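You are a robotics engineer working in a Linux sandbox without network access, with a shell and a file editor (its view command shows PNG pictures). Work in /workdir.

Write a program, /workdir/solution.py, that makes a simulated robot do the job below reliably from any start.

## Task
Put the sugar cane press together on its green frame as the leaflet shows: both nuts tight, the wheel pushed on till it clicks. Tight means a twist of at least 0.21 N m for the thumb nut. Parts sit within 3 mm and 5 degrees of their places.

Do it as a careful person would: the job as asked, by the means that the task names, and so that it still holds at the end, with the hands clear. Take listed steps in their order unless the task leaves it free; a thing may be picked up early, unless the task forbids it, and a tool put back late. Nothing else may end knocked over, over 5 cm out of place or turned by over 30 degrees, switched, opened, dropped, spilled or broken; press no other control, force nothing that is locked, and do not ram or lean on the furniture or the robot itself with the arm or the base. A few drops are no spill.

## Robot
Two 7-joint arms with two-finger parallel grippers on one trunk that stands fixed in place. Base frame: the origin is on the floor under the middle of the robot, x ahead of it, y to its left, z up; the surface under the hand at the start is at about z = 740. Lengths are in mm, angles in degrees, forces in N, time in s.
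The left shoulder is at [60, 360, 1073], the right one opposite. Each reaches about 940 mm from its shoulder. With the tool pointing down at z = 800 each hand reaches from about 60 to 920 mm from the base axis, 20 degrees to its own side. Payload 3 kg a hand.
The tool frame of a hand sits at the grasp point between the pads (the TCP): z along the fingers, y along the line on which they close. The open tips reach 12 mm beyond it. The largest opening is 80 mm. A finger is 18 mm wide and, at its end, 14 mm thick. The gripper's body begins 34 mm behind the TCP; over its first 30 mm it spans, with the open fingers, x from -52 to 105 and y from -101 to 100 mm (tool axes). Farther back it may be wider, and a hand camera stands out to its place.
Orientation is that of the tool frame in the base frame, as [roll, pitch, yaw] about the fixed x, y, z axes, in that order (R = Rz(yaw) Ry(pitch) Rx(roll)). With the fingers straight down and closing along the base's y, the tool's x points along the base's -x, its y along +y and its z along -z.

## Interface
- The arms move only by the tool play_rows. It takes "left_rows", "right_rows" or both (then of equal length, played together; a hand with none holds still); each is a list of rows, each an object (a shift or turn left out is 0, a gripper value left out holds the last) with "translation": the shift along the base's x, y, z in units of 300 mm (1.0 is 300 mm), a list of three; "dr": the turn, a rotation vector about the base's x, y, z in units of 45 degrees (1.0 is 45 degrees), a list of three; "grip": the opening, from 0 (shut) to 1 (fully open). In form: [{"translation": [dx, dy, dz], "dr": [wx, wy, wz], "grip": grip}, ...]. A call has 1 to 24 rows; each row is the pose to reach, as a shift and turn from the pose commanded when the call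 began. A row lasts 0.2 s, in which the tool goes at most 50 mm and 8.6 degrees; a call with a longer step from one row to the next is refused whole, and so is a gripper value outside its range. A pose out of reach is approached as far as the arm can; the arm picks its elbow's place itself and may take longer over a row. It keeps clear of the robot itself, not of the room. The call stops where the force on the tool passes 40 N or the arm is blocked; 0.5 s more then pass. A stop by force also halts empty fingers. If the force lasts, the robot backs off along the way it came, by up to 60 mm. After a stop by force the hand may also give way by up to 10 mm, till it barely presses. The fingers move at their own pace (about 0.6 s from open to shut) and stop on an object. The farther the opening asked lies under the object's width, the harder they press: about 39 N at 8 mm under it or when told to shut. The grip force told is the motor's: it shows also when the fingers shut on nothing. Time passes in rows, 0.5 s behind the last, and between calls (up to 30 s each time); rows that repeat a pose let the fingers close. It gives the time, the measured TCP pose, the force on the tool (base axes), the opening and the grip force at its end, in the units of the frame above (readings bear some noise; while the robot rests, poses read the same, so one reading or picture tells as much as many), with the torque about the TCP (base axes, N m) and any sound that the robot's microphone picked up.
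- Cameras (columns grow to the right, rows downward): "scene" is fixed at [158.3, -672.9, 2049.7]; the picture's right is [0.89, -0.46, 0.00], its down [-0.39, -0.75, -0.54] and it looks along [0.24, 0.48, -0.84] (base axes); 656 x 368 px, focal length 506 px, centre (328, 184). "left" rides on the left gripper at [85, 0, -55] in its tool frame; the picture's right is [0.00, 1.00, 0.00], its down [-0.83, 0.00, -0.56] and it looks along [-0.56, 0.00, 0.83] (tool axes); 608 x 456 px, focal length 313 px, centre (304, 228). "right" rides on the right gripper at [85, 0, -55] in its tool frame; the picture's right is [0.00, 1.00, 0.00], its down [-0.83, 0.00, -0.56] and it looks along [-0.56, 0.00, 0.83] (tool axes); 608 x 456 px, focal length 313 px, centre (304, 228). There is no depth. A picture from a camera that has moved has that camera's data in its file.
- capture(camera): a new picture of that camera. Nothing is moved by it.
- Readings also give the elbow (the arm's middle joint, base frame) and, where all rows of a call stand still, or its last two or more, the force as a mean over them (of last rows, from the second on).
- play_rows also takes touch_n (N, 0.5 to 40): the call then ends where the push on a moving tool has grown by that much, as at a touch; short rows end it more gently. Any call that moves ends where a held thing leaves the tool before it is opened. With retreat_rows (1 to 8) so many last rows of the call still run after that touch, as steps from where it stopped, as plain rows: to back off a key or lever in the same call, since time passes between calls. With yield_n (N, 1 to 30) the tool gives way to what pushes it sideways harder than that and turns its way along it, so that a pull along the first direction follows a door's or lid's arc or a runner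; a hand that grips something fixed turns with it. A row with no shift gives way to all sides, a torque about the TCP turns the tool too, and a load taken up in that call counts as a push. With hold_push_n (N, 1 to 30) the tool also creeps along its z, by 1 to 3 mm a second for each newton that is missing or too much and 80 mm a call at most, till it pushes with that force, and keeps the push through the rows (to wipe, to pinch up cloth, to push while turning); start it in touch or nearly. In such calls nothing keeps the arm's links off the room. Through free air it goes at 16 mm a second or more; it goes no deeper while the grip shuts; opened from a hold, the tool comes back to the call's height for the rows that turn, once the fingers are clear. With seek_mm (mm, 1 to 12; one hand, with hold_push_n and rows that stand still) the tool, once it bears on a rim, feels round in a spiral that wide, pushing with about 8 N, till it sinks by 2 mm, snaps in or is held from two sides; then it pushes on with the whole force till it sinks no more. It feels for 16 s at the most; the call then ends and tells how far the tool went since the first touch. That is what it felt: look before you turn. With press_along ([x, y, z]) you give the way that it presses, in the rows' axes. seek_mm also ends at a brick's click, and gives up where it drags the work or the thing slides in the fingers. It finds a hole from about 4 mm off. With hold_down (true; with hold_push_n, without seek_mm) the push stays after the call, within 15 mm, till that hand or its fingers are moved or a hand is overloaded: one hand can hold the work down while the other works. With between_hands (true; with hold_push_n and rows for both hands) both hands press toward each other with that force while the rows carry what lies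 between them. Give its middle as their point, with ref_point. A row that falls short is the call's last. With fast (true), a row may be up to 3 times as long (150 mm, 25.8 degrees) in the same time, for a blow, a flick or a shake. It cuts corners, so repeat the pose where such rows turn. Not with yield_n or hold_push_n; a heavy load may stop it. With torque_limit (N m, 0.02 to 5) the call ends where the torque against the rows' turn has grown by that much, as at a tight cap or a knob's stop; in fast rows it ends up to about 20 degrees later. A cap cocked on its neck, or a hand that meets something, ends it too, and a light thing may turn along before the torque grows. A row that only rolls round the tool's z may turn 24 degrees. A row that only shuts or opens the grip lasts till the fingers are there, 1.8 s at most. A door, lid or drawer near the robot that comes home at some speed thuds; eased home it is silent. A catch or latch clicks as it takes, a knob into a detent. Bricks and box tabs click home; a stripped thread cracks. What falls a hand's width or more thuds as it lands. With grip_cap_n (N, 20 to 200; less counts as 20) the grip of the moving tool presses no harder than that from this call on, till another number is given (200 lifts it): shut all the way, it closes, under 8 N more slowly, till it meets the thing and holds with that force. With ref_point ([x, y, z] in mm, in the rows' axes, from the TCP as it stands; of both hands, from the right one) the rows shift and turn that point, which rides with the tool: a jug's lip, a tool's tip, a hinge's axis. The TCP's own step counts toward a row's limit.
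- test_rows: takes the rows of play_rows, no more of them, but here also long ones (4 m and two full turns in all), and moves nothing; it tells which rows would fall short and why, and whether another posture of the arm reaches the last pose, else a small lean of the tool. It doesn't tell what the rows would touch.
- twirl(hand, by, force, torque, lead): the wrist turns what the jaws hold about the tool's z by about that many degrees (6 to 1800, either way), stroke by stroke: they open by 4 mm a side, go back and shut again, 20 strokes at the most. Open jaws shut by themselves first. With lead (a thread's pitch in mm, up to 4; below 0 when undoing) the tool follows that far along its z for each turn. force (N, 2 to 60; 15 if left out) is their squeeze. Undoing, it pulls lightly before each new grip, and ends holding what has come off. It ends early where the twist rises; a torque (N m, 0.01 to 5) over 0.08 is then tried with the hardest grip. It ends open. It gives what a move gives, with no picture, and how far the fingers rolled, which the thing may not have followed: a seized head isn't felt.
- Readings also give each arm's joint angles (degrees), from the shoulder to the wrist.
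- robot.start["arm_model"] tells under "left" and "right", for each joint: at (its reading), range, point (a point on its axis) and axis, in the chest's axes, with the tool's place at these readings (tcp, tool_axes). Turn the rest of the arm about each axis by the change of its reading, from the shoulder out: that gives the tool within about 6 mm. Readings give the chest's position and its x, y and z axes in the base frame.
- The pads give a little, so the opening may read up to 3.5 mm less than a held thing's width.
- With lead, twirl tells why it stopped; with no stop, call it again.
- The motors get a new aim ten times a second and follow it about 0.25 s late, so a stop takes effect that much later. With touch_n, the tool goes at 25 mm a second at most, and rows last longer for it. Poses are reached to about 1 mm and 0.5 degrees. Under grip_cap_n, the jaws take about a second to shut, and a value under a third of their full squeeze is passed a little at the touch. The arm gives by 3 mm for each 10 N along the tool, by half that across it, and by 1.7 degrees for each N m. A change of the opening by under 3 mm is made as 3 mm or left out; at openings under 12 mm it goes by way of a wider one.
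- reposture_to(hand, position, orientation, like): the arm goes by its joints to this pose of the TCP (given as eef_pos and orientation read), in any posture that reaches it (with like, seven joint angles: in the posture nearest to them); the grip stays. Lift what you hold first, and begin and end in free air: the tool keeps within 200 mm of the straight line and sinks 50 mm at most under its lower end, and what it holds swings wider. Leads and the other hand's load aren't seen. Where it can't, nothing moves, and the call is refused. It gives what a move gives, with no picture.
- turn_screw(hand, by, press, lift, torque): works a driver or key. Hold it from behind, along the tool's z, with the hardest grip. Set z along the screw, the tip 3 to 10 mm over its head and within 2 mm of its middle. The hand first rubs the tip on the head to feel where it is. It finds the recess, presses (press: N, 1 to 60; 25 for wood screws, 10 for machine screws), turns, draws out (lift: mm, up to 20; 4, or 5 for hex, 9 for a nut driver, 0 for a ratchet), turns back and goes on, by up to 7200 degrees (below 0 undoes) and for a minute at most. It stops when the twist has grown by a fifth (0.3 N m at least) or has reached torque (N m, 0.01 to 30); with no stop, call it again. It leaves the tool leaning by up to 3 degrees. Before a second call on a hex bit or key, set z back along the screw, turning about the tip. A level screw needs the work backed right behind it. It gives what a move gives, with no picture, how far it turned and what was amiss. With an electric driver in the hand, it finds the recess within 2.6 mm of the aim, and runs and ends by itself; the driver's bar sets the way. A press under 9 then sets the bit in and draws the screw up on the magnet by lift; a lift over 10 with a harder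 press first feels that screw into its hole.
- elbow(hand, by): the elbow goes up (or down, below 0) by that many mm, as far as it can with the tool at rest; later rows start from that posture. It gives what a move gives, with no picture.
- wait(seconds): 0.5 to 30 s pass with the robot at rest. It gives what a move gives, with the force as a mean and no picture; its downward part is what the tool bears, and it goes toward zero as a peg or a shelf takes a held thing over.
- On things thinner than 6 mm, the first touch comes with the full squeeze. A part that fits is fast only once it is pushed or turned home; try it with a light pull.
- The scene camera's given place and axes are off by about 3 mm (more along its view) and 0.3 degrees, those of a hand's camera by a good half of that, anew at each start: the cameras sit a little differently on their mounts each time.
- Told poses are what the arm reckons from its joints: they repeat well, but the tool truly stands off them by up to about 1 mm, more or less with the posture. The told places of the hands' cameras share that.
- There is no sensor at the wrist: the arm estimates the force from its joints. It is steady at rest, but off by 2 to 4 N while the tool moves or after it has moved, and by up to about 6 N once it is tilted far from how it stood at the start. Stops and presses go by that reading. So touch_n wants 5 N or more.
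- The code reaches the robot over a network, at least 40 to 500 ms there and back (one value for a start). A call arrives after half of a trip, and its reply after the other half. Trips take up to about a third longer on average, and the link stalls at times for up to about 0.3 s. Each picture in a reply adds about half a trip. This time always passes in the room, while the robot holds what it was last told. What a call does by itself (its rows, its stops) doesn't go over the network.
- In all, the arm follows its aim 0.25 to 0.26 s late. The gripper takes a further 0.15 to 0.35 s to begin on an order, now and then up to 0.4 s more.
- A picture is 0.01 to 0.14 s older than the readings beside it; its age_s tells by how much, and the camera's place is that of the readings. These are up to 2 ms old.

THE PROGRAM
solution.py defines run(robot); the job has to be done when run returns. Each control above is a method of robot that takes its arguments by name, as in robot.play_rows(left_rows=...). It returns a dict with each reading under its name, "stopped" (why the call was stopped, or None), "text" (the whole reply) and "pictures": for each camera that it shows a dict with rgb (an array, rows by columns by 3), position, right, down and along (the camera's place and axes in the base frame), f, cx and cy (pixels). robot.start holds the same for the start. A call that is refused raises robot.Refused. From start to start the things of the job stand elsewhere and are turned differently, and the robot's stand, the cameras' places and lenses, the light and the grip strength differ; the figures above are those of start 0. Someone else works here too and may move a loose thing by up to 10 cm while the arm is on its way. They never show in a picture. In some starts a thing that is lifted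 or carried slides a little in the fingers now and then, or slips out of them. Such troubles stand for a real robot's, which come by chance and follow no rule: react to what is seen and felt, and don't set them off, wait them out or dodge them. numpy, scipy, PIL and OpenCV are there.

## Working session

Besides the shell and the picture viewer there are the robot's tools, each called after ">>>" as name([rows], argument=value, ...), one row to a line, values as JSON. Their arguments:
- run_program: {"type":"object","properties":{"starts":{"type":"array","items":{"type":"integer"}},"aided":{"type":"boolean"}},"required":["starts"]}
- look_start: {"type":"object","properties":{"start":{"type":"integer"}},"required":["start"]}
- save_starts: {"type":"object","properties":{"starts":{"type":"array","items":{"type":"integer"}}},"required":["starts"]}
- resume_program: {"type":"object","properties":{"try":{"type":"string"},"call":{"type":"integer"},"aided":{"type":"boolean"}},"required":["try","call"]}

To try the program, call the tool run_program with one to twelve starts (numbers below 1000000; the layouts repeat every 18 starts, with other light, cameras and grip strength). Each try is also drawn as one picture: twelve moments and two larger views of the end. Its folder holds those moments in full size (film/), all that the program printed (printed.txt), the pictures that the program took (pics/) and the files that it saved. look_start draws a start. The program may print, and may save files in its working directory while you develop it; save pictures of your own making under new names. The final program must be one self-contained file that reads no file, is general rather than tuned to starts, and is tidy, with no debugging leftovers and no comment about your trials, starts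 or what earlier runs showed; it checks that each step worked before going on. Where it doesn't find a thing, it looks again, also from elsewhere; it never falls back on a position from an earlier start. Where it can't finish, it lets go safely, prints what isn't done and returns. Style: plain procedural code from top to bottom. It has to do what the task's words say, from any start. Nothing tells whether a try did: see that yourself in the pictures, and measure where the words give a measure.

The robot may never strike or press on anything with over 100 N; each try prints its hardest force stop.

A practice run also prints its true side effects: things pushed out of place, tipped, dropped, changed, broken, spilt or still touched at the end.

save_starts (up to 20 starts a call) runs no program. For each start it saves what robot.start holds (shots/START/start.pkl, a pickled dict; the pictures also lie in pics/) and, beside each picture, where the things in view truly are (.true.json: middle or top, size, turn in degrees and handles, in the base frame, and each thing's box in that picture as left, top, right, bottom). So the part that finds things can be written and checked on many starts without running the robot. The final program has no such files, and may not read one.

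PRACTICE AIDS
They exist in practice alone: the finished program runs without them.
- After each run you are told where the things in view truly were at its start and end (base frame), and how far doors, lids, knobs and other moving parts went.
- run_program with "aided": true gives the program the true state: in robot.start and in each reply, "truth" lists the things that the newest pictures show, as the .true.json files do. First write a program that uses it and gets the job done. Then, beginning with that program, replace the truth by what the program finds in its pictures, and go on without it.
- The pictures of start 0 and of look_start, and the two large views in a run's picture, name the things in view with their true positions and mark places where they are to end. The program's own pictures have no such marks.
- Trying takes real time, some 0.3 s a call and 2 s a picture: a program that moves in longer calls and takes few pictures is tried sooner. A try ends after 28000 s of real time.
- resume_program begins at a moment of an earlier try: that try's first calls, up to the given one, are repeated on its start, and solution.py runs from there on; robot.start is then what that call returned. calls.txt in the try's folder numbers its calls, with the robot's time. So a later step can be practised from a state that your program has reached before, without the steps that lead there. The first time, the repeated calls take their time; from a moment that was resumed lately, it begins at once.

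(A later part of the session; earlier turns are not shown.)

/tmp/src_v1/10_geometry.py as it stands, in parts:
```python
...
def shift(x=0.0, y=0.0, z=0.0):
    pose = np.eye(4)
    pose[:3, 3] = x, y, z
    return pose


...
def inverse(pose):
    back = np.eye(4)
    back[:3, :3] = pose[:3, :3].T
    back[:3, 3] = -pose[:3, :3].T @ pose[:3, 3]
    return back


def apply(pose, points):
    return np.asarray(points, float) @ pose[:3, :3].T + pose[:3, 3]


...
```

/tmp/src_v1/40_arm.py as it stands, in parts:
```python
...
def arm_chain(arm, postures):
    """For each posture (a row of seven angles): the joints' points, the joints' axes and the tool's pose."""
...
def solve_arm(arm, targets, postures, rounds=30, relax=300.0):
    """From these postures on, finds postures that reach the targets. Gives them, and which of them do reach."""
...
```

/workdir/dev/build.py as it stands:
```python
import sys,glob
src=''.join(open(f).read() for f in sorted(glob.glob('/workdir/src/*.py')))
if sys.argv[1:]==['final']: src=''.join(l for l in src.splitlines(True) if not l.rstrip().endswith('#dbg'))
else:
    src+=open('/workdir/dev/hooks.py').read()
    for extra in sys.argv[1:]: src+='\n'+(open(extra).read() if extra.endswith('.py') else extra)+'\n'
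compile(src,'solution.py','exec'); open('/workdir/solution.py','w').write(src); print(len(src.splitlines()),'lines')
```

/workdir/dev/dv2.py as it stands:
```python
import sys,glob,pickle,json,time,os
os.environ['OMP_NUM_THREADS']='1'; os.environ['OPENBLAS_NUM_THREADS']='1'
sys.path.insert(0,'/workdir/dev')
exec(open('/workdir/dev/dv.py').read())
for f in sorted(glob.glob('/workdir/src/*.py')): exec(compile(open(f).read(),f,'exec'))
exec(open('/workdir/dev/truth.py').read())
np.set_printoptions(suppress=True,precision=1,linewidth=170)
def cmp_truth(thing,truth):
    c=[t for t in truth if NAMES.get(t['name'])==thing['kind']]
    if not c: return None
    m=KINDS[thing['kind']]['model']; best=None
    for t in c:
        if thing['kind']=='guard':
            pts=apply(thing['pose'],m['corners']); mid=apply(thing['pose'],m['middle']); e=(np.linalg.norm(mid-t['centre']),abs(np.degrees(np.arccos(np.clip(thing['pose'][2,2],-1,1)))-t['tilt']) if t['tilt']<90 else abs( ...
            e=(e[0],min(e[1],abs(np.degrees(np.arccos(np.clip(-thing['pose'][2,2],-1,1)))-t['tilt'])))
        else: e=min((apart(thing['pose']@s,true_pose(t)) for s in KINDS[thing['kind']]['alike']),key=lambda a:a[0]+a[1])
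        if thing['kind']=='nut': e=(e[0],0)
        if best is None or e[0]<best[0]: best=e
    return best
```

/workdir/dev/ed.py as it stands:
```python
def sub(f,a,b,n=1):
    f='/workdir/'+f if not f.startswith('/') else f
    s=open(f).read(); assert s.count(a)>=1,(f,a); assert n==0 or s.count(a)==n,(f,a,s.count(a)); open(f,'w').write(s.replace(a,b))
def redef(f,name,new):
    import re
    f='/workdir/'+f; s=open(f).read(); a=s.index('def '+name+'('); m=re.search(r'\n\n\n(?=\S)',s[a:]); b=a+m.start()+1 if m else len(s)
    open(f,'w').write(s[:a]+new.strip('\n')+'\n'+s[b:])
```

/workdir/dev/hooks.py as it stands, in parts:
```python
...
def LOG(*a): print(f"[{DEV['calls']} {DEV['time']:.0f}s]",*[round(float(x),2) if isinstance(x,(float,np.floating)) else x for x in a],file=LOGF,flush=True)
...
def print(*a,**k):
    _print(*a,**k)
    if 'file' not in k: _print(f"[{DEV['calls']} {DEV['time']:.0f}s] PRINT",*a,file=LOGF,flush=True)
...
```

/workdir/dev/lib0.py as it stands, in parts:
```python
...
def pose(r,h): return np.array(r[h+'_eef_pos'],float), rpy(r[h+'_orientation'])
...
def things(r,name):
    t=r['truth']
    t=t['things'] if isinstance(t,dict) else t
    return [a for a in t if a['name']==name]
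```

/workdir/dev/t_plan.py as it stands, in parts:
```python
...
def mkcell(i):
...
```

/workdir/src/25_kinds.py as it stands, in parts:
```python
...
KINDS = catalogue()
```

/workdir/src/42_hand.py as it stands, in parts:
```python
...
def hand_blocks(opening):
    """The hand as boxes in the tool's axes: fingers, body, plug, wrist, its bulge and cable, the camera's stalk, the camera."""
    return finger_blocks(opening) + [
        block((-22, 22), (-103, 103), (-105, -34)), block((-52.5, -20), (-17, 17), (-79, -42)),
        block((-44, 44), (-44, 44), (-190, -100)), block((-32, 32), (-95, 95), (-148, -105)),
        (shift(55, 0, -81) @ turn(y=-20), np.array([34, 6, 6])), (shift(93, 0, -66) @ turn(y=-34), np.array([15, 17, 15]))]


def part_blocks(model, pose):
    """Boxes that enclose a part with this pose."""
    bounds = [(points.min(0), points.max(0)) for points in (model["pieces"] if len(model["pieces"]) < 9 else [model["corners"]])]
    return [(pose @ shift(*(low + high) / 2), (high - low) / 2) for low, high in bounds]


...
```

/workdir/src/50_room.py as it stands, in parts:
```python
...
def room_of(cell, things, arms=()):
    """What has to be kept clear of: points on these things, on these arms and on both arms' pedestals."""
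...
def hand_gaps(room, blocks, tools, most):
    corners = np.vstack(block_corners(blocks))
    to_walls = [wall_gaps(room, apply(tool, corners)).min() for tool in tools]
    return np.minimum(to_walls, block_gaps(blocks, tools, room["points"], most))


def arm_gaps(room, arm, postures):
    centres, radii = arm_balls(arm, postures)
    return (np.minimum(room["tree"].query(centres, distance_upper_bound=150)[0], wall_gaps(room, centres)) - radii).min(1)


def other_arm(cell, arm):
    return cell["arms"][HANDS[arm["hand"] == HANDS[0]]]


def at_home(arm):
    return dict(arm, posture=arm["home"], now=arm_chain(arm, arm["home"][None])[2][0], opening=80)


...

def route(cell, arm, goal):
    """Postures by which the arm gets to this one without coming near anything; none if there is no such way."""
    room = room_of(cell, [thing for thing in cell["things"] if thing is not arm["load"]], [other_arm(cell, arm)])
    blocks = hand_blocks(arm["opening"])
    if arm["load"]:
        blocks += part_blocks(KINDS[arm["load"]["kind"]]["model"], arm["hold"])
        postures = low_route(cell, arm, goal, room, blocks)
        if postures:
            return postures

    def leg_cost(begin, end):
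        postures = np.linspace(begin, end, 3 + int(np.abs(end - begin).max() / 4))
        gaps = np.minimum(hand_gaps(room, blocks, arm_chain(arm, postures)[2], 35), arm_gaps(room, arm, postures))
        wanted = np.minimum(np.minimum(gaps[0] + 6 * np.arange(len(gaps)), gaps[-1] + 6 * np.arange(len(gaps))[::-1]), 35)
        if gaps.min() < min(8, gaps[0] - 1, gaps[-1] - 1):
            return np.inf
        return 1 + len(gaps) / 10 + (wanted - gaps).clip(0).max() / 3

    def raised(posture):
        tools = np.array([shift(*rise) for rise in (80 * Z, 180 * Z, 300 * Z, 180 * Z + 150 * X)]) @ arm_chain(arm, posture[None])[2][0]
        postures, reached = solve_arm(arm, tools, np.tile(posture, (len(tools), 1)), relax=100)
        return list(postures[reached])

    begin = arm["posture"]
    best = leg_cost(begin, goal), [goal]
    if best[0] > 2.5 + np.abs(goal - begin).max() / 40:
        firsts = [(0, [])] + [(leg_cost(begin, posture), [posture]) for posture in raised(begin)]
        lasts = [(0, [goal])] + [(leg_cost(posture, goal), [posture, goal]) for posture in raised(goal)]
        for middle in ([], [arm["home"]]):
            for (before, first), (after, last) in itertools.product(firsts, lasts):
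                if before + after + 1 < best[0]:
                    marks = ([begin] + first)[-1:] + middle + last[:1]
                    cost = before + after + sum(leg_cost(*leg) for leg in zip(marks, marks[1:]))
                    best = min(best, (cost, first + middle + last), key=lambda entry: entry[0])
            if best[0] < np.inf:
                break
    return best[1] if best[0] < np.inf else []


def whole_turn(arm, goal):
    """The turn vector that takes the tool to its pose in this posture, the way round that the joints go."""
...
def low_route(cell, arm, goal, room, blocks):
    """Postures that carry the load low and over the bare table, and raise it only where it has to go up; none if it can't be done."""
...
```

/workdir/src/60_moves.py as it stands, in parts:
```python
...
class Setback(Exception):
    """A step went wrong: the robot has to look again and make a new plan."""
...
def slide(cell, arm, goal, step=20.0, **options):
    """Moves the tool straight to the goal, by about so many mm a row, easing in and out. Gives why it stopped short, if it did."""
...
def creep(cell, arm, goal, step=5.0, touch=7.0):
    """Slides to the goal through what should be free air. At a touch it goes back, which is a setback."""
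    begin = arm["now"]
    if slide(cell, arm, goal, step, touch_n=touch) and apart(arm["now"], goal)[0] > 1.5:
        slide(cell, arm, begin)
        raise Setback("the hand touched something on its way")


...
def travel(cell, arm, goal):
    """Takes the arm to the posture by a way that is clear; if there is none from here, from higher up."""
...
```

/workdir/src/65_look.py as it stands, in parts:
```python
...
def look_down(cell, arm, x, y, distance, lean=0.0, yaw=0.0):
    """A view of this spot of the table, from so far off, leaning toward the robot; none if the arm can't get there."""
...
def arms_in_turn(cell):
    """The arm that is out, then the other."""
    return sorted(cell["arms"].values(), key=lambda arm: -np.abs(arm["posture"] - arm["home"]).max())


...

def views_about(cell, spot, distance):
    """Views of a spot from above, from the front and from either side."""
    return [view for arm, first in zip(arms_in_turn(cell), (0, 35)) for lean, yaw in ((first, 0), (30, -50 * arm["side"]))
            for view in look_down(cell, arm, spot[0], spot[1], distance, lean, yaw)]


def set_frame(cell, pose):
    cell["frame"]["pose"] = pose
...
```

```bash
cd /workdir && grep -n "" runs/022_start51/log.txt | sed -n '32,52p' | cut -c1-170; ls runs/022_start51/; grep -h "hold_push" runs/022_start*/log.txt | sed -e 's/.press_along.*}//' | cut -c1-220; sed -n '35,50p' runs/022_start49/log.txt | cut -c1-130; tail -12 runs/022_start51/calls.txt | cut -c1-220
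```

```text
32:[38 98s] fast True
33:[41 101s]    frame [-0.2  0.7 -0.2] [0.1 0.1 0. ] 0.58
34:[41 101s]   seat pan [-0.6 -0.   0.9  0.  -0.1  0.2] 0.82 true[0.6 0.1 0.1] tilt0
35:[41 101s] PLAN strainer l#2 c3.2 o34 b110 t0 > l#2 c4.4 o34 b110 t18 cpu96
36:[46 112s]   again strainer [-0.6  0.5 -0.8  0.1 -0.2 -0.2] 0.73 true[ 0.3 -0.7  0.5] tilt0
37:[46 112s]   again strainer [ 0.  -0.  -0.1  0.  -0.1  0. ] 0.73 true[ 0.3 -0.6  0.6] tilt0
38:[48 117s]   again strainer [-0.3  1.8  2.   0.1 -0.5 -1.6] 0.16 true[70.8 23.6 -1.4] tilt0
39:[48 117s] PRINT Setback: the strainer is not where it was.
40:[59 136s]   again plain roller [ 0.7 -0.8 -1.8 -0.1  0.   0.2] 0.59 true[0.  1.3 1.5] tilt90
41:[59 136s]   again drive roller [-2.  -0.2 -1.4 -0.1  0.  -1.3] 0.56 true[-0.8  0.2  1.1] tilt90
42:[59 136s]   again rest [ 0.7 -1.  -0.9  0.1  0.3 -0.2] 0.65 true[-0.8  0.5  0.8] tilt0
43:[59 136s]   again nut [-0.5 -0.3 -0.  -0.   0.   0.1] 0.76 true[ 0.8  0.5 -0.1] tilt0
44:[59 136s] found strainer [436.3 498.5 739.7] 0.58
45:[59 136s] PLAN strainer l#2 c2.1 o34 b110 t0 > l#2 c4.4 o34 b110 t18 cpu101
46:[59 136s] PRINT Setback: there is no clear way for the arm.
47:[59 136s] PLAN strainer l#7 c2.1 o34 b110 t0 > l#7 c4.4 o34 b110 t18 cpu102
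48:[59 136s] PRINT Setback: there is no clear way for the arm.
49:[59 136s] PLAN strainer l#2 c6.1 o34 b110 t0 > l#2 c8.4 o34 b110 t18 cpu103
50:[59 136s] PRINT Setback: there is no clear way for the arm.
51:[59 136s] PLAN strainer l#7 c6.1 o34 b110 t0 > l#7 c8.4 o34 b110 t18 cpu104
52:[59 136s] PRINT Setback: there is no clear way for the arm.
calls.txt
film
film.png
h022.pkl
h029.pkl
h031.pkl
h034.pkl
h036.pkl
log.txt
pics
printed.txt
solution.py
v016.jpg
v018.jpg
v022.jpg
v029.jpg
v031.jpg
v034.jpg
v036.jpg
v041.jpg
v046.jpg
v048.jpg
v053.jpg
v059.jpg
[476 1248s]  ! play_rows right {'hold_push_n': 18,  None [] F [-0.9, -17.2, -3.9] w 28.9  [516.0, -219.4, 876.4]
[477 1252s]  ! play_rows right {'hold_push_n': 30,  None ['heard: snap'] F [-2.0, -28.9, -1.5] w 28.9  [516.7, -218.1, 876.4]
[506 1319s]  ! play_rows right {'hold_push_n': 18,  None [] F [-1.3, -18.3, 3.1] w 28.8  [516.0, -71.5, 877.0]
[507 1323s]  ! play_rows right {'hold_push_n': 30,  None ['heard: snap'] F [-3.8, -29.1, 6.5] w 29.0  [516.6, -68.8, 876.8]
[437 1155s]  ! play_rows right {'hold_push_n': 18,  None [] F [-3.3, -16.4, -3.5] w 28.9  [466.3, -20.1, 876.5]
[438 1158s]  ! play_rows right {'hold_push_n': 30,  None ['heard: snap'] F [-9.4, -30.3, 0.1] w 28.9  [466.5, -19.1, 876.7]
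[62 173s]   again nylon bearing [ 0.4  0.4  0.5  0.  -0.  -0.2] 0.86 true[-0.4 -0.3  0.2] tilt0
[62 173s]   again nylon bearing [-0.  -0.   0.4  0.  -0.  -0. ] 0.87 true[-0.3 -0.2 -0.2] tilt0
[64 178s]   again nylon bearing [ 0.3  0.1  0.3 -0.  -0.   0.2] 0.86 true[-0.7 -0.3 -0.6] tilt0
[64 178s]   again nylon bearing [-0.1  0.  -0.8 -0.  -0.  -0.1] 0.83 true[-0.6 -0.3  0.3] tilt0
[65 181s]  ! play_rows left {'touch_n': 7.0} stopped in row 7 (left hand): the force on the tool changed by as much as was asked; 
[66 182s] PRINT Setback: the hand touched something on its way.
[66 182s] PLAN nylon bearing l#6 c4.7 o9 b110 t45 ASIDE l#6 c8.4 o14 b110 t45 cpu124
[69 194s]   again nylon bearing [-0.1 -0.2  0.4  0.   0.   0. ] 0.85 true[-0.4 -0.1 -0.1] tilt0
[69 194s]   again nylon bearing [-0.1 -0.1  0.4  0.   0.   0.2] 0.85 true[-0.4 -0.1 -0.5] tilt0
[71 199s]   again nylon bearing [ 0.6  0.2 -0.4 -0.  -0.  -0.1] 0.86 true[-1.  -0.2 -0.1] tilt0
[71 199s]   again nylon bearing [-0.1  0.1 -0.9 -0.  -0.  -0. ] 0.81 true[-0.9 -0.3  0.7] tilt0
[72 202s]  ! play_rows left {'touch_n': 7.0} stopped in row 7 (left hand): the force on the tool changed by as much as was asked; 
[73 203s] PRINT Setback: the hand touched something on its way.
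[73 203s] PLAN nylon bearing l#40 c6.3 o14 b110 t30 ASIDE l#40 c8.3 o14 b110 t30 cpu134
[76 216s]   again nylon bearing [-0.2 -0.1  0.8  0.  -0.  -0.1] 0.84 true[-0.6 -0.1 -0. ] tilt0
[76 216s]   again nylon bearing [-0.1 -0.   0.6  0.  -0.   0. ] 0.86 true[-0.6 -0.1 -0.7] tilt0
48 117.0 s capture
49 120.6 s reposture_to
50 121.9 s play_rows
51 122.2 s capture
52 125.0 s reposture_to
53 125.2 s capture
54 128.1 s reposture_to
55 132.4 s reposture_to
56 133.8 s play_rows
57 134.0 s capture
58 136.1 s reposture_to
59 136.4 s capture
```

```bash
cd /workdir && cat > dev/t_route.py <<'EOF'
exec(open('/workdir/dev/t_plan.py').read().split("if __name__")[0])
# every look posture about many spots: can the arm get there, and home again?
def swing(cell,arm,q,h=2): arm.update(posture=q,now=arm_chain(arm,q[None])[2][0]); LEGS[0]+=1
def look(cell,arm): return 1
def creep(*a): raise Setback('creep')
LEGS=[0]
for i in map(int,sys.argv[1:]):
    cell=mkcell(i); rng=np.random.default_rng(i); bad=0; t0=time.time(); n=0
    for spot in [(362.9,469.3)]+[(rng.uniform(260,850),rng.uniform(-560,560)) for _ in range(12)]:
        for a in cell['arms'].values(): a.update(at_home(a))
        cell['arms']['left']['posture']=cell['arms']['left']['home']+rng.uniform(0,.5); cell['arms']['right']['posture']=cell['arms']['right']['home']+rng.uniform(0,.2)
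        try:
            n+=len(views_about(cell,spot,370))
            for a in arms_in_turn(cell): travel(cell,a,a['home'])
        except Setback as e:
            bad+=1; a=arms_in_turn(cell)[0]; room=room_of(cell,cell['things'],[other_arm(cell,a)]); P=np.linspace(a['posture'],a['home'],12)
            print(np.round(spot),e,a['hand'],a['posture'],apply(a['now'],[0,0,0]),'\n ',arm_gaps(room,a,P).round(),hand_gaps(room,hand_blocks(80),arm_chain(a,P)[2],35).round())
    print(i,bad,n,LEGS,f'{time.time()-t0:.0f}s')
EOF
python dev/t_route.py 15 3
```

```text
[363. 469.] there is no clear way for the arm right [ -0.3 -39.   -1.7 121.   -1.   98.4  -2. ] [ 380. -380. 1300.] 
  [138. 138. 138. 138. 138. 138. 138. 138. 138. 138. 138. 138.] [35. 35. 35. 35. 35. 35. 35. 35. 35. 35. 35. 35.]
[ 463. -510.] there is no clear way for the arm left [ -3.5 -36.8  -9.5 119.   -5.7  97.8 -12. ] [ 380.  470. 1300.] 
  [389. 389. 389. 389. 389. 389. 389. 389. 389. 389. 389. 389.] [35. 35. 35. 35. 35. 35. 35. 35. 35. 35. 35. 35.]
15 2 42 [69] 9s
[363. 469.] there is no clear way for the arm right [  1.3 -39.1  -2.7 121.   -1.7  98.4  -1.2] [ 380. -380. 1300.] 
  [78. 78. 78. 78. 78. 78. 78. 78. 78. 78. 78. 78.] [35. 35. 35. 35. 35. 35. 35. 35. 35. 35. 35. 35.]
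3 1 43 [138] 8s
```

```bash
cd /workdir && python - <<'EOF'
exec(open('dev/ed.py').read())
f='src/50_room.py'
redef(f,'route','''
def route(cell, arm, goal):
    """Postures by which the arm gets to this one without coming near anything; none if there is no such way."""
    room = room_of(cell, [thing for thing in cell["things"] if thing is not arm["load"]], [other_arm(cell, arm)])
    begin, blocks = arm["posture"], hand_blocks(arm["opening"])
    if arm["load"]:
        blocks += part_blocks(KINDS[arm["load"]["kind"]]["model"], arm["hold"])
        postures = low_route(cell, arm, goal, room, blocks)
        if postures:
            return postures
    if leg_cost(room, arm, blocks, begin, goal) < 2.5 + np.abs(goal - begin).max() / 40:
        return [goal]
    firsts = [(0, [begin])] + [(leg_cost(room, arm, blocks, begin, posture), [begin, posture]) for posture in raised(arm, begin)]
    lasts = [(0, [goal])] + [(leg_cost(room, arm, blocks, posture, goal), [posture, goal]) for posture in raised(arm, goal)]
    way = joined(room, arm, blocks, firsts, lasts)[1]
    scatter = np.random.default_rng(0).normal(size=(80, 7)) * np.linspace(10, 35, 80)[:, None]
    for detour in [arm["home"], *((begin + goal) / 2 + scatter).clip(arm["low"] + 8, arm["high"] - 8)]:
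        way = way or joined(room, arm, blocks, [joined(room, arm, blocks, firsts, [(0, [detour])])], lasts)[1]
    return way[1:]


def leg_cost(room, arm, blocks, begin, end):
    """What it costs to go straight from one posture to another: the more, the nearer it comes to things."""
    postures = np.linspace(begin, end, 3 + int(np.abs(end - begin).max() / 4))
    gaps = np.minimum(hand_gaps(room, blocks, arm_chain(arm, postures)[2], 35), arm_gaps(room, arm, postures))
    wanted = np.minimum(np.minimum(gaps[0] + 6 * np.arange(len(gaps)), gaps[-1] + 6 * np.arange(len(gaps))[::-1]), 35)
    if gaps.min() < min(8, gaps[0] - 1, gaps[-1] - 1):
        return np.inf
    return 1 + len(gaps) / 10 + (wanted - gaps).clip(0).max() / 3


def raised(arm, posture):
    """Postures that have the tool higher up than this one."""
    tools = np.array([shift(*rise) for rise in (80 * Z, 180 * Z, 300 * Z, 180 * Z + 150 * X)]) @ arm_chain(arm, posture[None])[2][0]
    postures, reached = solve_arm(arm, tools, np.tile(posture, (len(tools), 1)), relax=100)
    return postures[reached]


def joined(room, arm, blocks, firsts, lasts):
    """The cheapest way that is one of the first ways and then one of the last. A way is (cost, postures)."""
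    best = np.inf, []
    for (before, first), (after, last) in itertools.product(firsts, lasts):
        if before + after + 1 < best[0]:
            best = min(best, (before + leg_cost(room, arm, blocks, first[-1], last[0]) + after, first + last), key=lambda way: way[0])
    return best
''')
redef('src/65_look.py','views_about','''
def views_about(cell, spot, distance):
    """Views of a spot from above, from the front and from either side, each by the arm of the side that it is taken from."""
    slants = [(0, 0, 0), (30, -50, 140), (30, 50, -140), (35, 0, 0)]
    return [view for arm in arms_in_turn(cell) for lean, yaw, aside in slants if (spot[1] + aside > 0) == (arm["side"] > 0)
            for view in look_down(cell, arm, spot[0], spot[1], distance, lean, yaw)]
''')
sub('src/60_moves.py','''        slide(cell, arm, begin)
        raise Setback("the hand touched''','''        LOG("touched", apply(inverse(goal), arm["now"][:3, 3]))  #dbg
        slide(cell, arm, begin)
        raise Setback("the hand touched''')
EOF
python dev/t_route.py 15 3 5 8
```

```text
15 0 50 [63] 7s
3 0 48 [128] 7s
5 0 51 [194] 7s
8 0 51 [262] 7s
```

```bash
cd /workdir; cat > dev/sm.sh <<'EOF'
#!/bin/bash
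# sm.sh RUN : short summary of what went other than planned
for d in /workdir/runs/$1*; do echo "== $(basename $d)"; awk '/PLAN/{p=$0; next} /PRINT|LOST|RUMM|touched|refused|fast False|DROP|thud|crack|short +([4-9]|[1-9][0-9])|blocked|passed/{if(p!=""){print p; p=""} print}' $d/log.txt | sed -e 's/; the commanded pose.*\] F/ F/; s/stopped in //; s/play_rows //; s/PRINT Setback: //; s/ o[0-9]* b[0-9]*//g; s/ cpu[0-9]*//' | cut -c1-${2:-120}; done
EOF
chmod +x dev/sm.sh; python dev/build.py
```

```text
1920 lines
```

>>> run_program(starts=[51,56,57,63,70,71], aided=true)

```text
start 51: the program ran to its end; ended at 1274 s after 480 calls; force stops 0; side effects: none; picture: runs/023_start51/film.png
truly, at the start (base frame, mm): juice pan middle [372.0, 213.0, 755.0], turned -79.0 degrees; strainer middle [367.0, 472.0, 758.0], turned -80.0 degrees; plain roller middle [521.0, 329.0, 776.0], turned -105.0 degrees; drive roller middle [592.0, 295.0, 776.0], turned -105.0 degrees; bronze bearing middle [294.0, -83.0, 764.0], turned -91.0 degrees; nylon bearing middle [652.0, -170.0, 755.0], turned 170.0 degrees; bronze bearing middle [806.0, -297.0, 764.0], turned 107.0 degrees; nylon bearing middle [388.0, -150.0, 755.0], turned -135.0 degrees; finger guard middle [521.0, -155.0, 753.0], turned -95.0 degrees; top plate middle [311.0, -397.0, 754.0], turned -86.0 degrees; thumb nut middle [300.0, 28.0, 748.0], turned 118.0 degrees; thumb nut middle [406.0, 108.0, 748.0], turned -123.0 degrees; hand wheel middle [467.0, -345.0, 772.0], turned -97.0 degrees; guard stand middle [600.0, -340.0, 754.0], turned -90.0 degrees
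truly, at the end (base frame, mm): juice pan middle [480.0, -11.0, 767.0], turned -90.0 degrees; strainer middle [478.0, -11.0, 774.0], turned -90.0 degrees; plain roller middle [515.0, 6.0, 825.0], turned -180.0 degrees; drive roller middle [516.0, -6.0, 877.0], turned -180.0 degrees; bronze bearing middle [515.0, -74.0, 851.0], turned -90.0 degrees; bronze bearing middle [515.0, 53.0, 851.0], turned 90.0 degrees; nylon bearing middle [515.0, -73.0, 890.0], turned -90.0 degrees; finger guard middle [460.0, -11.0, 852.0], turned 90.0 degrees; top plate middle [516.0, -10.0, 919.0], turned -90.0 degrees; thumb nut middle [489.0, 53.0, 921.0], turned 80.0 degrees; thumb nut middle [541.0, -73.0, 921.0], turned -141.0 degrees; hand wheel middle [516.0, -126.0, 874.0], turned 1.0 degrees
Setback: the guard is out of the fingers.
All parts of the press are in their places.

start 56: the program ran to its end; ended at 704 s after 311 calls; force stops 0; side effects: none; picture: runs/023_start56/film.png
truly, at the start (base frame, mm): juice pan middle [364.0, 201.0, 755.0], turned -91.0 degrees; strainer middle [385.0, 395.0, 758.0], turned 146.0 degrees; plain roller middle [518.0, 306.0, 776.0], turned -100.0 degrees; drive roller middle [593.0, 279.0, 776.0], turned -100.0 degrees; bronze bearing middle [320.0, 5.0, 764.0], turned 114.0 degrees; nylon bearing middle [317.0, -61.0, 755.0], turned 147.0 degrees; bronze bearing middle [619.0, -266.0, 764.0], turned -65.0 degrees; nylon bearing middle [634.0, -96.0, 755.0], turned 58.0 degrees; finger guard middle [683.0, -321.0, 755.0], turned 48.0 degrees; top plate middle [308.0, -265.0, 754.0], turned -84.0 degrees; thumb nut middle [320.0, 96.0, 748.0], turned 77.0 degrees; thumb nut middle [379.0, 104.0, 748.0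], turned -161.0 degrees; hand wheel middle [468.0, -347.0, 772.0], turned -60.0 degrees; leaflet middle [789.0, 57.0, 873.0], turned -93.0 degrees; guard stand middle [639.0, -384.0, 754.0], turned -67.0 degrees
truly, at the end (base frame, mm): juice pan middle [479.0, -11.0, 767.0], turned -90.0 degrees; strainer middle [479.0, -10.0, 774.0], turned 90.0 degrees; plain roller middle [545.0, 294.0, 779.0], turned -172.0 degrees; drive roller middle [594.0, 279.0, 776.0], turned -8.0 degrees; bronze bearing middle [320.0, 5.0, 764.0], turned 114.0 degrees; nylon bearing middle [317.0, -61.0, 755.0], turned 147.0 degrees; bronze bearing middle [619.0, -266.0, 764.0], turned -65.0 degrees; nylon bearing middle [550.0, -188.0, 755.0], turned 45.0 degrees; finger guard middle [683.0, -321.0, 755.0], turned 48.0 degrees; top plate middle [308.0, -265.0, 754.0], turned -84.0 degrees; thumb nut middle [320.0, 96.0, 748.0], turned 77.0 degrees; thumb nut middle [369.0, 187.0, 748.0], turned 155.0 degrees; hand wheel middle [468.0, -347.0, 772.0], turned -60.0 degrees
Setback: the pan did not go in.
Setback: the pan is out of the fingers.
Setback: the plain roller is out of the fingers.
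Setback: the plain roller could not be fitted from where it lay.
Setback: the plain roller could not be fitted from where it lay.
Setback: the plain roller could not be fitted from where it lay.
Setback: the plain roller could not be fitted from where it lay.
Setback: the plain roller could not be fitted from where it lay.
Setback: the plain roller could not be fitted from where it lay.
Setback: the plain roller could not be fitted from where it lay.
Setback: the plain roller could not be fitted from where it lay.
Setback: the plain roller could not be fitted from where it lay.
Not done: plain roller, bronze bearing, bronze bearing, drive roller, nylon bearing, nylon bearing, guard, top plate, nut, nut, wheel.

start 57: the program ran to its end; ended at 916 s after 392 calls; force stops 0; side effects: none; picture: runs/023_start57/film.png
truly, at the start (base frame, mm): juice pan middle [506.0, 255.0, 755.0], turned 91.0 degrees; strainer middle [499.0, 438.0, 758.0], turned 153.0 degrees; plain roller middle [659.0, 378.0, 776.0], turned -106.0 degrees; drive roller middle [731.0, 345.0, 776.0], turned -106.0 degrees; bronze bearing middle [795.0, 50.0, 764.0], turned -105.0 degrees; nylon bearing middle [778.0, -21.0, 755.0], turned -166.0 degrees; bronze bearing middle [764.0, -174.0, 764.0], turned 38.0 degrees; nylon bearing middle [752.0, -79.0, 755.0], turned 91.0 degrees; finger guard middle [883.0, -387.0, 753.0], turned 64.0 degrees; top plate middle [470.0, -305.0, 754.0], turned -91.0 degrees; thumb nut middle [510.0, 126.0, 748.0], turned -172.0 degrees; thumb nut middle [713.0, 157.0, 748.0], turned -7.0 degrees; hand wheel middle [630.0, -208.0, 772.0], turned -77.0 degrees; roller rest middle [692.0, 352.0, 759.0], turned -106.0 degrees; guard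 stand middle [750.0, -290.0, 754.0], turned -90.0 degrees
truly, at the end (base frame, mm): juice pan middle [629.0, 40.0, 767.0], turned 90.0 degrees; strainer middle [629.0, 41.0, 774.0], turned 90.0 degrees; plain roller middle [665.0, 56.0, 825.0], turned 180.0 degrees; drive roller middle [665.0, 43.0, 877.0], turned -90.0 degrees; bronze bearing middle [665.0, -23.0, 851.0], turned -90.0 degrees; nylon bearing middle [778.0, -21.0, 755.0], turned -166.0 degrees; bronze bearing middle [665.0, 103.0, 851.0], turned -90.0 degrees; nylon bearing middle [665.0, 103.0, 890.0], turned -89.0 degrees; finger guard middle [883.0, -387.0, 753.0], turned 64.0 degrees; top plate middle [470.0, -305.0, 754.0], turned -91.0 degrees; thumb nut middle [510.0, 126.0, 748.0], turned -172.0 degrees; thumb nut middle [475.0, 55.0, 748.0], turned -38.0 degrees; hand wheel middle [610.0, -170.0, 772.0], turned 90.0 degrees
Setback: the nylon bearing could not be fitted from where it lay.
Setback: the nylon bearing could not be fitted from where it lay.
Setback: the nylon bearing could not be fitted from where it lay.
Setback: the nylon bearing could not be fitted from where it lay.
Setback: the nylon bearing could not be fitted from where it lay.
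Setback: the nylon bearing could not be fitted from where it lay.
Setback: the nylon bearing could not be fitted from where it lay.
Setback: the nylon bearing could not be fitted from where it lay.
Setback: the nylon bearing could not be fitted from where it lay.
Setback: the nylon bearing could not be fitted from where it lay.
Not done: nylon bearing, guard, top plate, nut, nut, wheel.

start 63: the program ran to its end; ended at 261 s after 110 calls; force stops 0; side effects: cp pan is still touched; picture: runs/023_start63/film.png
truly, at the start (base frame, mm): juice pan middle [419.0, 323.0, 755.0], turned 101.0 degrees; strainer middle [465.0, 551.0, 758.0], turned -9.0 degrees; plain roller middle [567.0, 353.0, 776.0], turned -83.0 degrees; drive roller middle [646.0, 350.0, 776.0], turned -83.0 degrees; bronze bearing middle [530.0, -93.0, 764.0], turned 6.0 degrees; nylon bearing middle [619.0, -93.0, 755.0], turned -150.0 degrees; bronze bearing middle [357.0, -278.0, 764.0], turned -74.0 degrees; nylon bearing middle [349.0, 176.0, 755.0], turned -163.0 degrees; finger guard middle [759.0, -192.0, 760.0], turned 94.0 degrees; top plate middle [401.0, -138.0, 754.0], turned -111.0 degrees; thumb nut middle [394.0, 60.0, 748.0], turned -91.0 degrees; thumb nut middle [718.0, 14.0, 748.0], turned -4.0 degrees; hand wheel middle [495.0, -335.0, 772.0], turned -5.0 degrees; guard stand middle [650.0, -240.0, 754.0], turned -90.0 degrees; roller rest middle [608.0, 342.0, 759.0], turned -83.0 degrees
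truly, at the end (base frame, mm): juice pan middle [692.0, 611.0, 786.0], turned 90.0 degrees; strainer middle [465.0, 551.0, 758.0], turned -9.0 degrees; plain roller middle [567.0, 353.0, 776.0], turned -83.0 degrees; drive roller middle [646.0, 350.0, 776.0], turned -83.0 degrees; bronze bearing middle [530.0, -93.0, 764.0], turned 6.0 degrees; nylon bearing middle [619.0, -93.0, 755.0], turned -150.0 degrees; bronze bearing middle [357.0, -278.0, 764.0], turned -74.0 degrees; nylon bearing middle [349.0, 176.0, 755.0], turned -163.0 degrees; finger guard middle [759.0, -192.0, 760.0], turned 94.0 degrees; top plate middle [401.0, -138.0, 754.0], turned -111.0 degrees; thumb nut middle [394.0, 60.0, 748.0], turned -91.0 degrees; thumb nut middle [764.0, 313.0, 748.0], turned 11.0 degrees; hand wheel middle [495.0, -335.0, 772.0], turned -5.0 degrees; roller rest middle [608.0, 342.0, 759.0], turned -83.0 degrees; mooncake middle [595.0, 946.0, 762.0], turned -56.0 degrees; mooncake middle [510.0, 950.0, 762.0], turned -73.0 degrees
Setback: the pan is not where it was.
Setback: the hand touched something on its way.
Setback: the hand touched something on its way.
Setback: the hand touched something on its way.
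Setback: the hand touched something on its way.
Setback: the hand touched something on its way.
Setback: the hand touched something on its way.
Setback: the hand touched something on its way.
Setback: the hand touched something on its way.
Setback: the hand touched something on its way.
Setback: the hand touched something on its way.
Setback: there is no place to put the pan down.
Not done: pan, strainer, plain roller, bronze bearing, bronze bearing, drive roller, nylon bearing, nylon bearing, guard, top plate, nut, nut, wheel.

start 70: the program ran to its end; ended at 1012 s after 430 calls; force stops 0; side effects: none; picture: runs/023_start70/film.png
truly, at the start (base frame, mm): juice pan middle [483.0, 193.0, 755.0], turned -105.0 degrees; strainer middle [514.0, 357.0, 758.0], turned -84.0 degrees; plain roller middle [693.0, 262.0, 776.0], turned -82.0 degrees; drive roller middle [772.0, 260.0, 776.0], turned -82.0 degrees; bronze bearing middle [455.0, 75.0, 764.0], turned 73.0 degrees; nylon bearing middle [602.0, 162.0, 755.0], turned -153.0 degrees; bronze bearing middle [823.0, -255.0, 764.0], turned 171.0 degrees; nylon bearing middle [742.0, -228.0, 755.0], turned 115.0 degrees; finger guard middle [646.0, -140.0, 797.0], turned 111.0 degrees; top plate middle [460.0, -368.0, 754.0], turned -95.0 degrees; thumb nut middle [479.0, -79.0, 748.0], turned -30.0 degrees; thumb nut middle [675.0, 120.0, 748.0], turned -132.0 degrees; hand wheel middle [606.0, -324.0, 772.0], turned -89.0 degrees; guard stand middle [750.0, -340.0, 754.0], turned -90.0 degrees; roller rest middle [734.0, 252.0, 759.0], turned -82.0 degrees
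truly, at the end (base frame, mm): juice pan middle [630.0, -9.0, 767.0], turned -90.0 degrees; strainer middle [629.0, -10.0, 774.0], turned -90.0 degrees; plain roller middle [665.0, 6.0, 825.0], turned 180.0 degrees; drive roller middle [665.0, -7.0, 877.0], turned -90.0 degrees; bronze bearing middle [665.0, -74.0, 851.0], turned 90.0 degrees; nylon bearing middle [665.0, 53.0, 890.0], turned -90.0 degrees; bronze bearing middle [665.0, 53.0, 851.0], turned 90.0 degrees; nylon bearing middle [742.0, -228.0, 755.0], turned 115.0 degrees; finger guard middle [654.0, -554.0, 753.0], turned 0.0 degrees; top plate middle [460.0, -368.0, 754.0], turned -95.0 degrees; thumb nut middle [479.0, -79.0, 748.0], turned -30.0 degrees; thumb nut middle [671.0, 441.0, 748.0], turned 135.0 degrees; hand wheel middle [606.0, -324.0, 772.0], turned -89.0 degrees
Setback: the guard is not where it was put.
Setback: the nylon bearing could not be fitted from where it lay.
Setback: the nylon bearing could not be fitted from where it lay.
Setback: the nylon bearing could not be fitted from where it lay.
Setback: the nylon bearing could not be fitted from where it lay.
Setback: the nylon bearing could not be fitted from where it lay.
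Setback: the nylon bearing could not be fitted from where it lay.
Setback: the nylon bearing could not be fitted from where it lay.
Setback: the nylon bearing could not be fitted from where it lay.
Setback: the nylon bearing could not be fitted from where it lay.
Setback: the nylon bearing could not be fitted from where it lay.
Not done: nylon bearing, guard, top plate, nut, nut, wheel.

start 71: the program ran to its end; ended at 324 s after 125 calls; force stops 1, the hardest at 242 N; side effects: cp pan is still touched; picture: runs/023_start71/film.png
truly, at the start (base frame, mm): juice pan middle [303.0, 284.0, 755.0], turned -54.0 degrees; strainer middle [340.0, 472.0, 758.0], turned 138.0 degrees; plain roller middle [494.0, 380.0, 776.0], turned -92.0 degrees; drive roller middle [571.0, 364.0, 776.0], turned -92.0 degrees; bronze bearing middle [540.0, 212.0, 764.0], turned 37.0 degrees; nylon bearing middle [449.0, -78.0, 755.0], turned -130.0 degrees; bronze bearing middle [594.0, 90.0, 764.0], turned 38.0 degrees; nylon bearing middle [300.0, 35.0, 755.0], turned -8.0 degrees; finger guard middle [543.0, -28.0, 753.0], turned -177.0 degrees; top plate middle [273.0, -300.0, 754.0], turned -89.0 degrees; thumb nut middle [291.0, 88.0, 748.0], turned 11.0 degrees; thumb nut middle [347.0, -36.0, 748.0], turned 140.0 degrees; hand wheel middle [418.0, -247.0, 772.0], turned -60.0 degrees; roller rest middle [532.0, 362.0, 759.0], turned -92.0 degrees; guard stand middle [550.0, -240.0, 754.0], turned -90.0 degrees; leaflet middle [761.0, 43.0, 873.0], turned -89.0 degrees
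truly, at the end (base frame, mm): juice pan middle [712.0, -394.0, 788.0], turned 135.0 degrees; strainer middle [409.0, 531.0, 758.0], turned 138.0 degrees; plain roller middle [494.0, 380.0, 776.0], turned -92.0 degrees; drive roller middle [571.0, 364.0, 776.0], turned -92.0 degrees; bronze bearing middle [695.0, 343.0, 764.0], turned 45.0 degrees; nylon bearing middle [449.0, -78.0, 755.0], turned -130.0 degrees; bronze bearing middle [594.0, 90.0, 764.0], turned 38.0 degrees; nylon bearing middle [300.0, 35.0, 755.0], turned -8.0 degrees; finger guard middle [597.0, -111.0, 753.0], turned 178.0 degrees; top plate middle [273.0, -300.0, 754.0], turned -89.0 degrees; thumb nut middle [291.0, 88.0, 748.0], turned 11.0 degrees; thumb nut middle [347.0, -36.0, 748.0], turned 140.0 degrees; hand wheel middle [418.0, -247.0, 772.0], turned -60.0 degrees; guard stand middle [550.0, -240.0, 754.0], turned -90.0 degrees; leaflet middle [761.0, 43.0, 873.0], turned -89.0 degrees
Setback: the guard is out of the fingers.
Setback: the strainer is not where it was.
Setback: the hand touched something on its way.
Setback: the arm was stopped: stopped (right hand): the force on the tool passed its limit at 242 N (the readings are from after the stop); the commanded pose is now the measured one.
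Setback: the hand touched something on its way.
Setback: the hand touched something on its way.
Setback: the hand touched something on its way.
Setback: the hand touched something on its way.
Setback: the hand touched something on its way.
Setback: the hand touched something on its way.
Setback: the hand touched something on its way.
Setback: the hand touched something on its way.
Not done: pan, strainer, plain roller, bronze bearing, bronze bearing, drive roller, nylon bearing, nylon bearing, guard, top plate, nut, nut, wheel.
```

```bash
cd /workdir; dev/sm.sh 023
```

```text
== 023_start51
[251 510s] PLAN guard r#79 c2.8 t16 HAND l#32 c4.4 t90
[263 541s] LOST guard from pick [  1.    0.1 101.2] in frame [   7.7 -143.7  124.3]
[263 541s] the guard is out of the fingers.
[273 558s] RUMMAGE guard [  13.6 -212.5   22.4] up [ 1. -0. -0.] 0.77 true[-0.2  0.4  1.2] tilt90 24s
[447 1202s] PLAN wheel r#4 c2.4 t0 > r#4 c2.3 t90
[480 1274s] PRINT All parts of the press are in their places.
== 023_start56
[32 80s] PLAN pan r#7 c2.7 t0 > r#7 c2.3 t0
[59 131s] short 10.16 [-0.3  0.4 10.2]
[60 132s] short 8.66 [ 0.5 -0.6  8.7]
[63 138s] the pan did not go in.
[72 152s] LOST pan from pick [ 100.7 -210.9   61.8] in frame [-48.6  -0.9  63. ]
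[72 152s] the pan is out of the fingers.
[84 169s] RUMMAGE pan [-56.1  -2.5  16.1] up [-0.  0.  1.] 0.74 true[-1.8  0.6  0.1] tilt3 5s
[142 272s] PLAN plain roller l#2 c2.5 t15 > l#2 c1.9 t45
[153 295s] LOST plain roller from pick [ 1.7 -1.4 70.1] in frame [  2.3 298.3 105.6]
[153 295s] the plain roller is out of the fingers.
[162 308s] RUMMAGE plain roller NONE 21s
[171 342s] RUMMAGE plain roller [ 35.6 290.   37.7] up [0.  0.3 1. ] 0.4 true[-5.8 -1.9 -1.7] tilt99 21s
[171 342s] PLAN nut l#1 c2.9 t0 ASIDE l#1 c8.0 t0
[191 405s] the plain roller could not be fitted from where it lay.
[191 405s] PLAN nut r#1 c3.1 t0 ASIDE r#1 c7.6 t0
[210 453s] the plain roller could not be fitted from where it lay.
[210 453s] PLAN nut r#1 c3.2 t0 ASIDE r#1 c7.6 t0
[225 491s] the plain roller could not be fitted from where it lay.
[225 491s] PLAN nut r#1 c3.2 t0 ASIDE r#1 c7.6 t0
[239 525s] the plain roller could not be fitted from where it lay.
[239 525s] PLAN nut r#1 c3.2 t0 ASIDE r#1 c7.7 t0
[253 560s] the plain roller could not be fitted from where it lay.
[253 560s] PLAN nut r#0 c3.2 t0 ASIDE r#0 c7.6 t0
[267 594s] the plain roller could not be fitted from where it lay.
[267 594s] PLAN nut r#0 c3.2 t0 ASIDE r#0 c7.6 t0
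[281 629s] the plain roller could not be fitted from where it lay.
[281 629s] PLAN nut r#1 c3.3 t0 ASIDE r#1 c7.6 t0
[295 663s] the plain roller could not be fitted from where it lay.
[295 663s] PLAN nut r#0 c3.2 t0 ASIDE r#0 c7.6 t0
[309 700s] the plain roller could not be fitted from where it lay.
[311 704s] PRINT Not done: plain roller, bronze bearing, bronze bearing, drive roller, nylon bearing, nylon bearing, gua
== 023_start57
[120 264s] PLAN bronze bearing r#52 c1.7 t0 > r#52 c3.2 t0
[149 330s] short 9.12 [-0.1 -0.2  9.1]
[238 496s] PLAN wheel r#4 c2.1 t0 ASIDE r#4 c6.3 t0
[260 546s] the nylon bearing could not be fitted from where it lay.
[260 546s] PLAN wheel r#1 c2.0 t0 ASIDE r#1 c6.1 t0
[275 587s] the nylon bearing could not be fitted from where it lay.
[275 587s] PLAN wheel r#1 c2.0 t0 ASIDE r#1 c6.1 t0
[289 626s] the nylon bearing could not be fitted from where it lay.
[289 626s] PLAN wheel r#1 c2.0 t0 ASIDE r#1 c6.1 t0
[303 664s] the nylon bearing could not be fitted from where it lay.
[303 664s] PLAN wheel r#1 c2.0 t0 ASIDE r#1 c6.1 t0
[317 705s] the nylon bearing could not be fitted from where it lay.
[317 705s] PLAN wheel r#1 c2.0 t0 ASIDE r#1 c6.1 t0
[333 748s] the nylon bearing could not be fitted from where it lay.
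[333 748s] PLAN wheel r#1 c2.0 t0 ASIDE r#1 c6.1 t0
[347 789s] the nylon bearing could not be fitted from where it lay.
[347 789s] PLAN wheel r#1 c2.0 t0 ASIDE r#1 c6.1 t0
[363 831s] the nylon bearing could not be fitted from where it lay.
[363 831s] PLAN wheel r#1 c2.0 t0 ASIDE r#1 c6.1 t0
[377 872s] the nylon bearing could not be fitted from where it lay.
[377 872s] PLAN wheel r#1 c2.0 t0 ASIDE r#1 c6.1 t0
[391 912s] the nylon bearing could not be fitted from where it lay.
[392 916s] PRINT Not done: nylon bearing, guard, top plate, nut, nut, wheel.
== 023_start63
[35 83s] PLAN pan r#7 c3.2 t0 > r#7 c2.6 t0
[41 120s] the pan is not where it was.
[51 136s] PLAN pan l#2 c2.6 t0 > l#2 c2.3 t0
[72 178s] touched [  0.2 -50.1   0.6]
[73 179s] the hand touched something on its way.
[78 216s] touched [ -7.2  -0.9 -13.8]
[79 217s] the hand touched something on its way.
[84 224s] touched [ -7.7  -0.2 -13.6]
[85 225s] the hand touched something on its way.
[87 228s] touched [ -8.   -0.1 -13.1]
[88 229s] the hand touched something on its way.
[90 233s] touched [ -8.4   0.5 -13.4]
[91 234s] the hand touched something on its way.
[93 237s] touched [ -8.4   0.6 -12.8]
[94 238s] the hand touched something on its way.
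[98 244s] touched [ -8.8  -0.4 -13.4]
[99 245s] the hand touched something on its way.
[103 251s] touched [ -8.5  -0.4 -12.9]
[104 252s] the hand touched something on its way.
[106 256s] touched [ -7.4   0.3 -13.8]
[107 257s] the hand touched something on its way.
[109 260s] touched [ -7.8   0.6 -13. ]
[110 261s] the hand touched something on its way.
[110 261s] there is no place to put the pan down.
[110 261s] PRINT Not done: pan, strainer, plain roller, bronze bearing, bronze bearing, drive roller, nylon bearing, nyl
== 023_start70
[12 18s] PLAN guard r#2 c1.7 t6 ASIDE r#2 c7.6 t0
[36 85s] the guard is not where it was put.
[43 95s] RUMMAGE guard [ -10.5 -545.5   23.3] up [ 1. -0.  0.] 0.74 true[ 0.3 -0.1  1.5] tilt90 36s
[65 158s] PLAN pan l#2 c2.3 t0 > l#2 c2.3 t0
[95 232s] short 4.35 [ 0.2 -0.8  4.4]
[267 564s] PLAN nut l#0 c2.3 t0 ASIDE l#0 c5.8 t0
[283 608s] the nylon bearing could not be fitted from where it lay.
[283 608s] PLAN nut l#0 c2.3 t0 ASIDE l#0 c5.8 t0
[300 652s] the nylon bearing could not be fitted from where it lay.
[300 652s] PLAN nut l#1 c2.4 t0 ASIDE l#1 c5.8 t0
[316 696s] the nylon bearing could not be fitted from where it lay.
[316 696s] PLAN nut l#0 c2.4 t0 ASIDE l#0 c5.8 t0
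[334 745s] the nylon bearing could not be fitted from where it lay.
[334 745s] PLAN nut l#0 c2.4 t0 ASIDE l#0 c5.8 t0
[351 790s] the nylon bearing could not be fitted from where it lay.
[351 790s] PLAN nut l#0 c2.3 t0 ASIDE l#0 c5.8 t0
[366 833s] the nylon bearing could not be fitted from where it lay.
[366 833s] PLAN nut l#0 c2.3 t0 ASIDE l#0 c5.8 t0
[382 876s] the nylon bearing could not be fitted from where it lay.
[382 876s] PLAN nut l#0 c2.3 t0 ASIDE l#0 c5.8 t0
[397 919s] the nylon bearing could not be fitted from where it lay.
[397 919s] PLAN nut l#1 c2.4 t0 ASIDE l#1 c5.8 t0
[411 960s] the nylon bearing could not be fitted from where it lay.
[411 960s] PLAN nut l#0 c2.3 t0 ASIDE l#0 c5.8 t0
[429 1009s] the nylon bearing could not be fitted from where it lay.
[430 1012s] PRINT Not done: nylon bearing, guard, top plate, nut, nut, wheel.
== 023_start71
[12 16s] PLAN guard r#80 c3.1 t1 ASIDE r#80 c14.0 t0
[24 68s] LOST guard from pick [ 31.6 -71.   67.9] in frame [ 110.3 -188.2   91.5]
[24 68s] the guard is out of the fingers.
[34 82s] RUMMAGE guard [ 133.1 -199.7   22.3] up [ 1.  0. -0.] 0.71 true[-0.4  1.   2.6] tilt90 36s
[34 82s] PLAN strainer l#3 c3.1 t15 ASIDE l#3 c6.2 t15
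[39 120s] the strainer is not where it was.
[69 204s] PLAN pan r#7 c3.0 t1 > r#7 c2.7 t0
[92 273s] touched [-0.1 28.2  0. ]
[93 274s] the hand touched something on its way.
[95 285s]  ! reposture_to right {} stopped (right hand): the force on the tool passed its limit at 242 N (the readings a
[95 285s] the arm was stopped: stopped (right hand): the force on the tool passed its limit at 242 N (the readings are f
[102 295s] touched [ -7.7   0.2 -12.3]
[103 295s] the hand touched something on its way.
[105 299s] touched [ -7.4   0.4 -12.5]
[106 299s] the hand touched something on its way.
[108 302s] touched [ -7.9  -0.2 -12.2]
[109 303s] the hand touched something on its way.
[111 306s] touched [ -8.1  -0.4 -12.1]
[112 307s] the hand touched something on its way.
[114 310s] touched [ -8.2   0.5 -11.7]
[115 311s] the hand touched something on its way.
[117 314s] touched [ -8.8   2.2 -11.7]
[118 315s] the hand touched something on its way.
[120 318s] touched [ -8.5   1.  -11.9]
[121 319s] the hand touched something on its way.
[124 323s] touched [ -7.5   0.4 -12.1]
[125 324s] the hand touched something on its way.
[125 324s] PRINT Not done: pan, strainer, plain roller, bronze bearing, bronze bearing, drive roller, nylon bearing, nyl
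```

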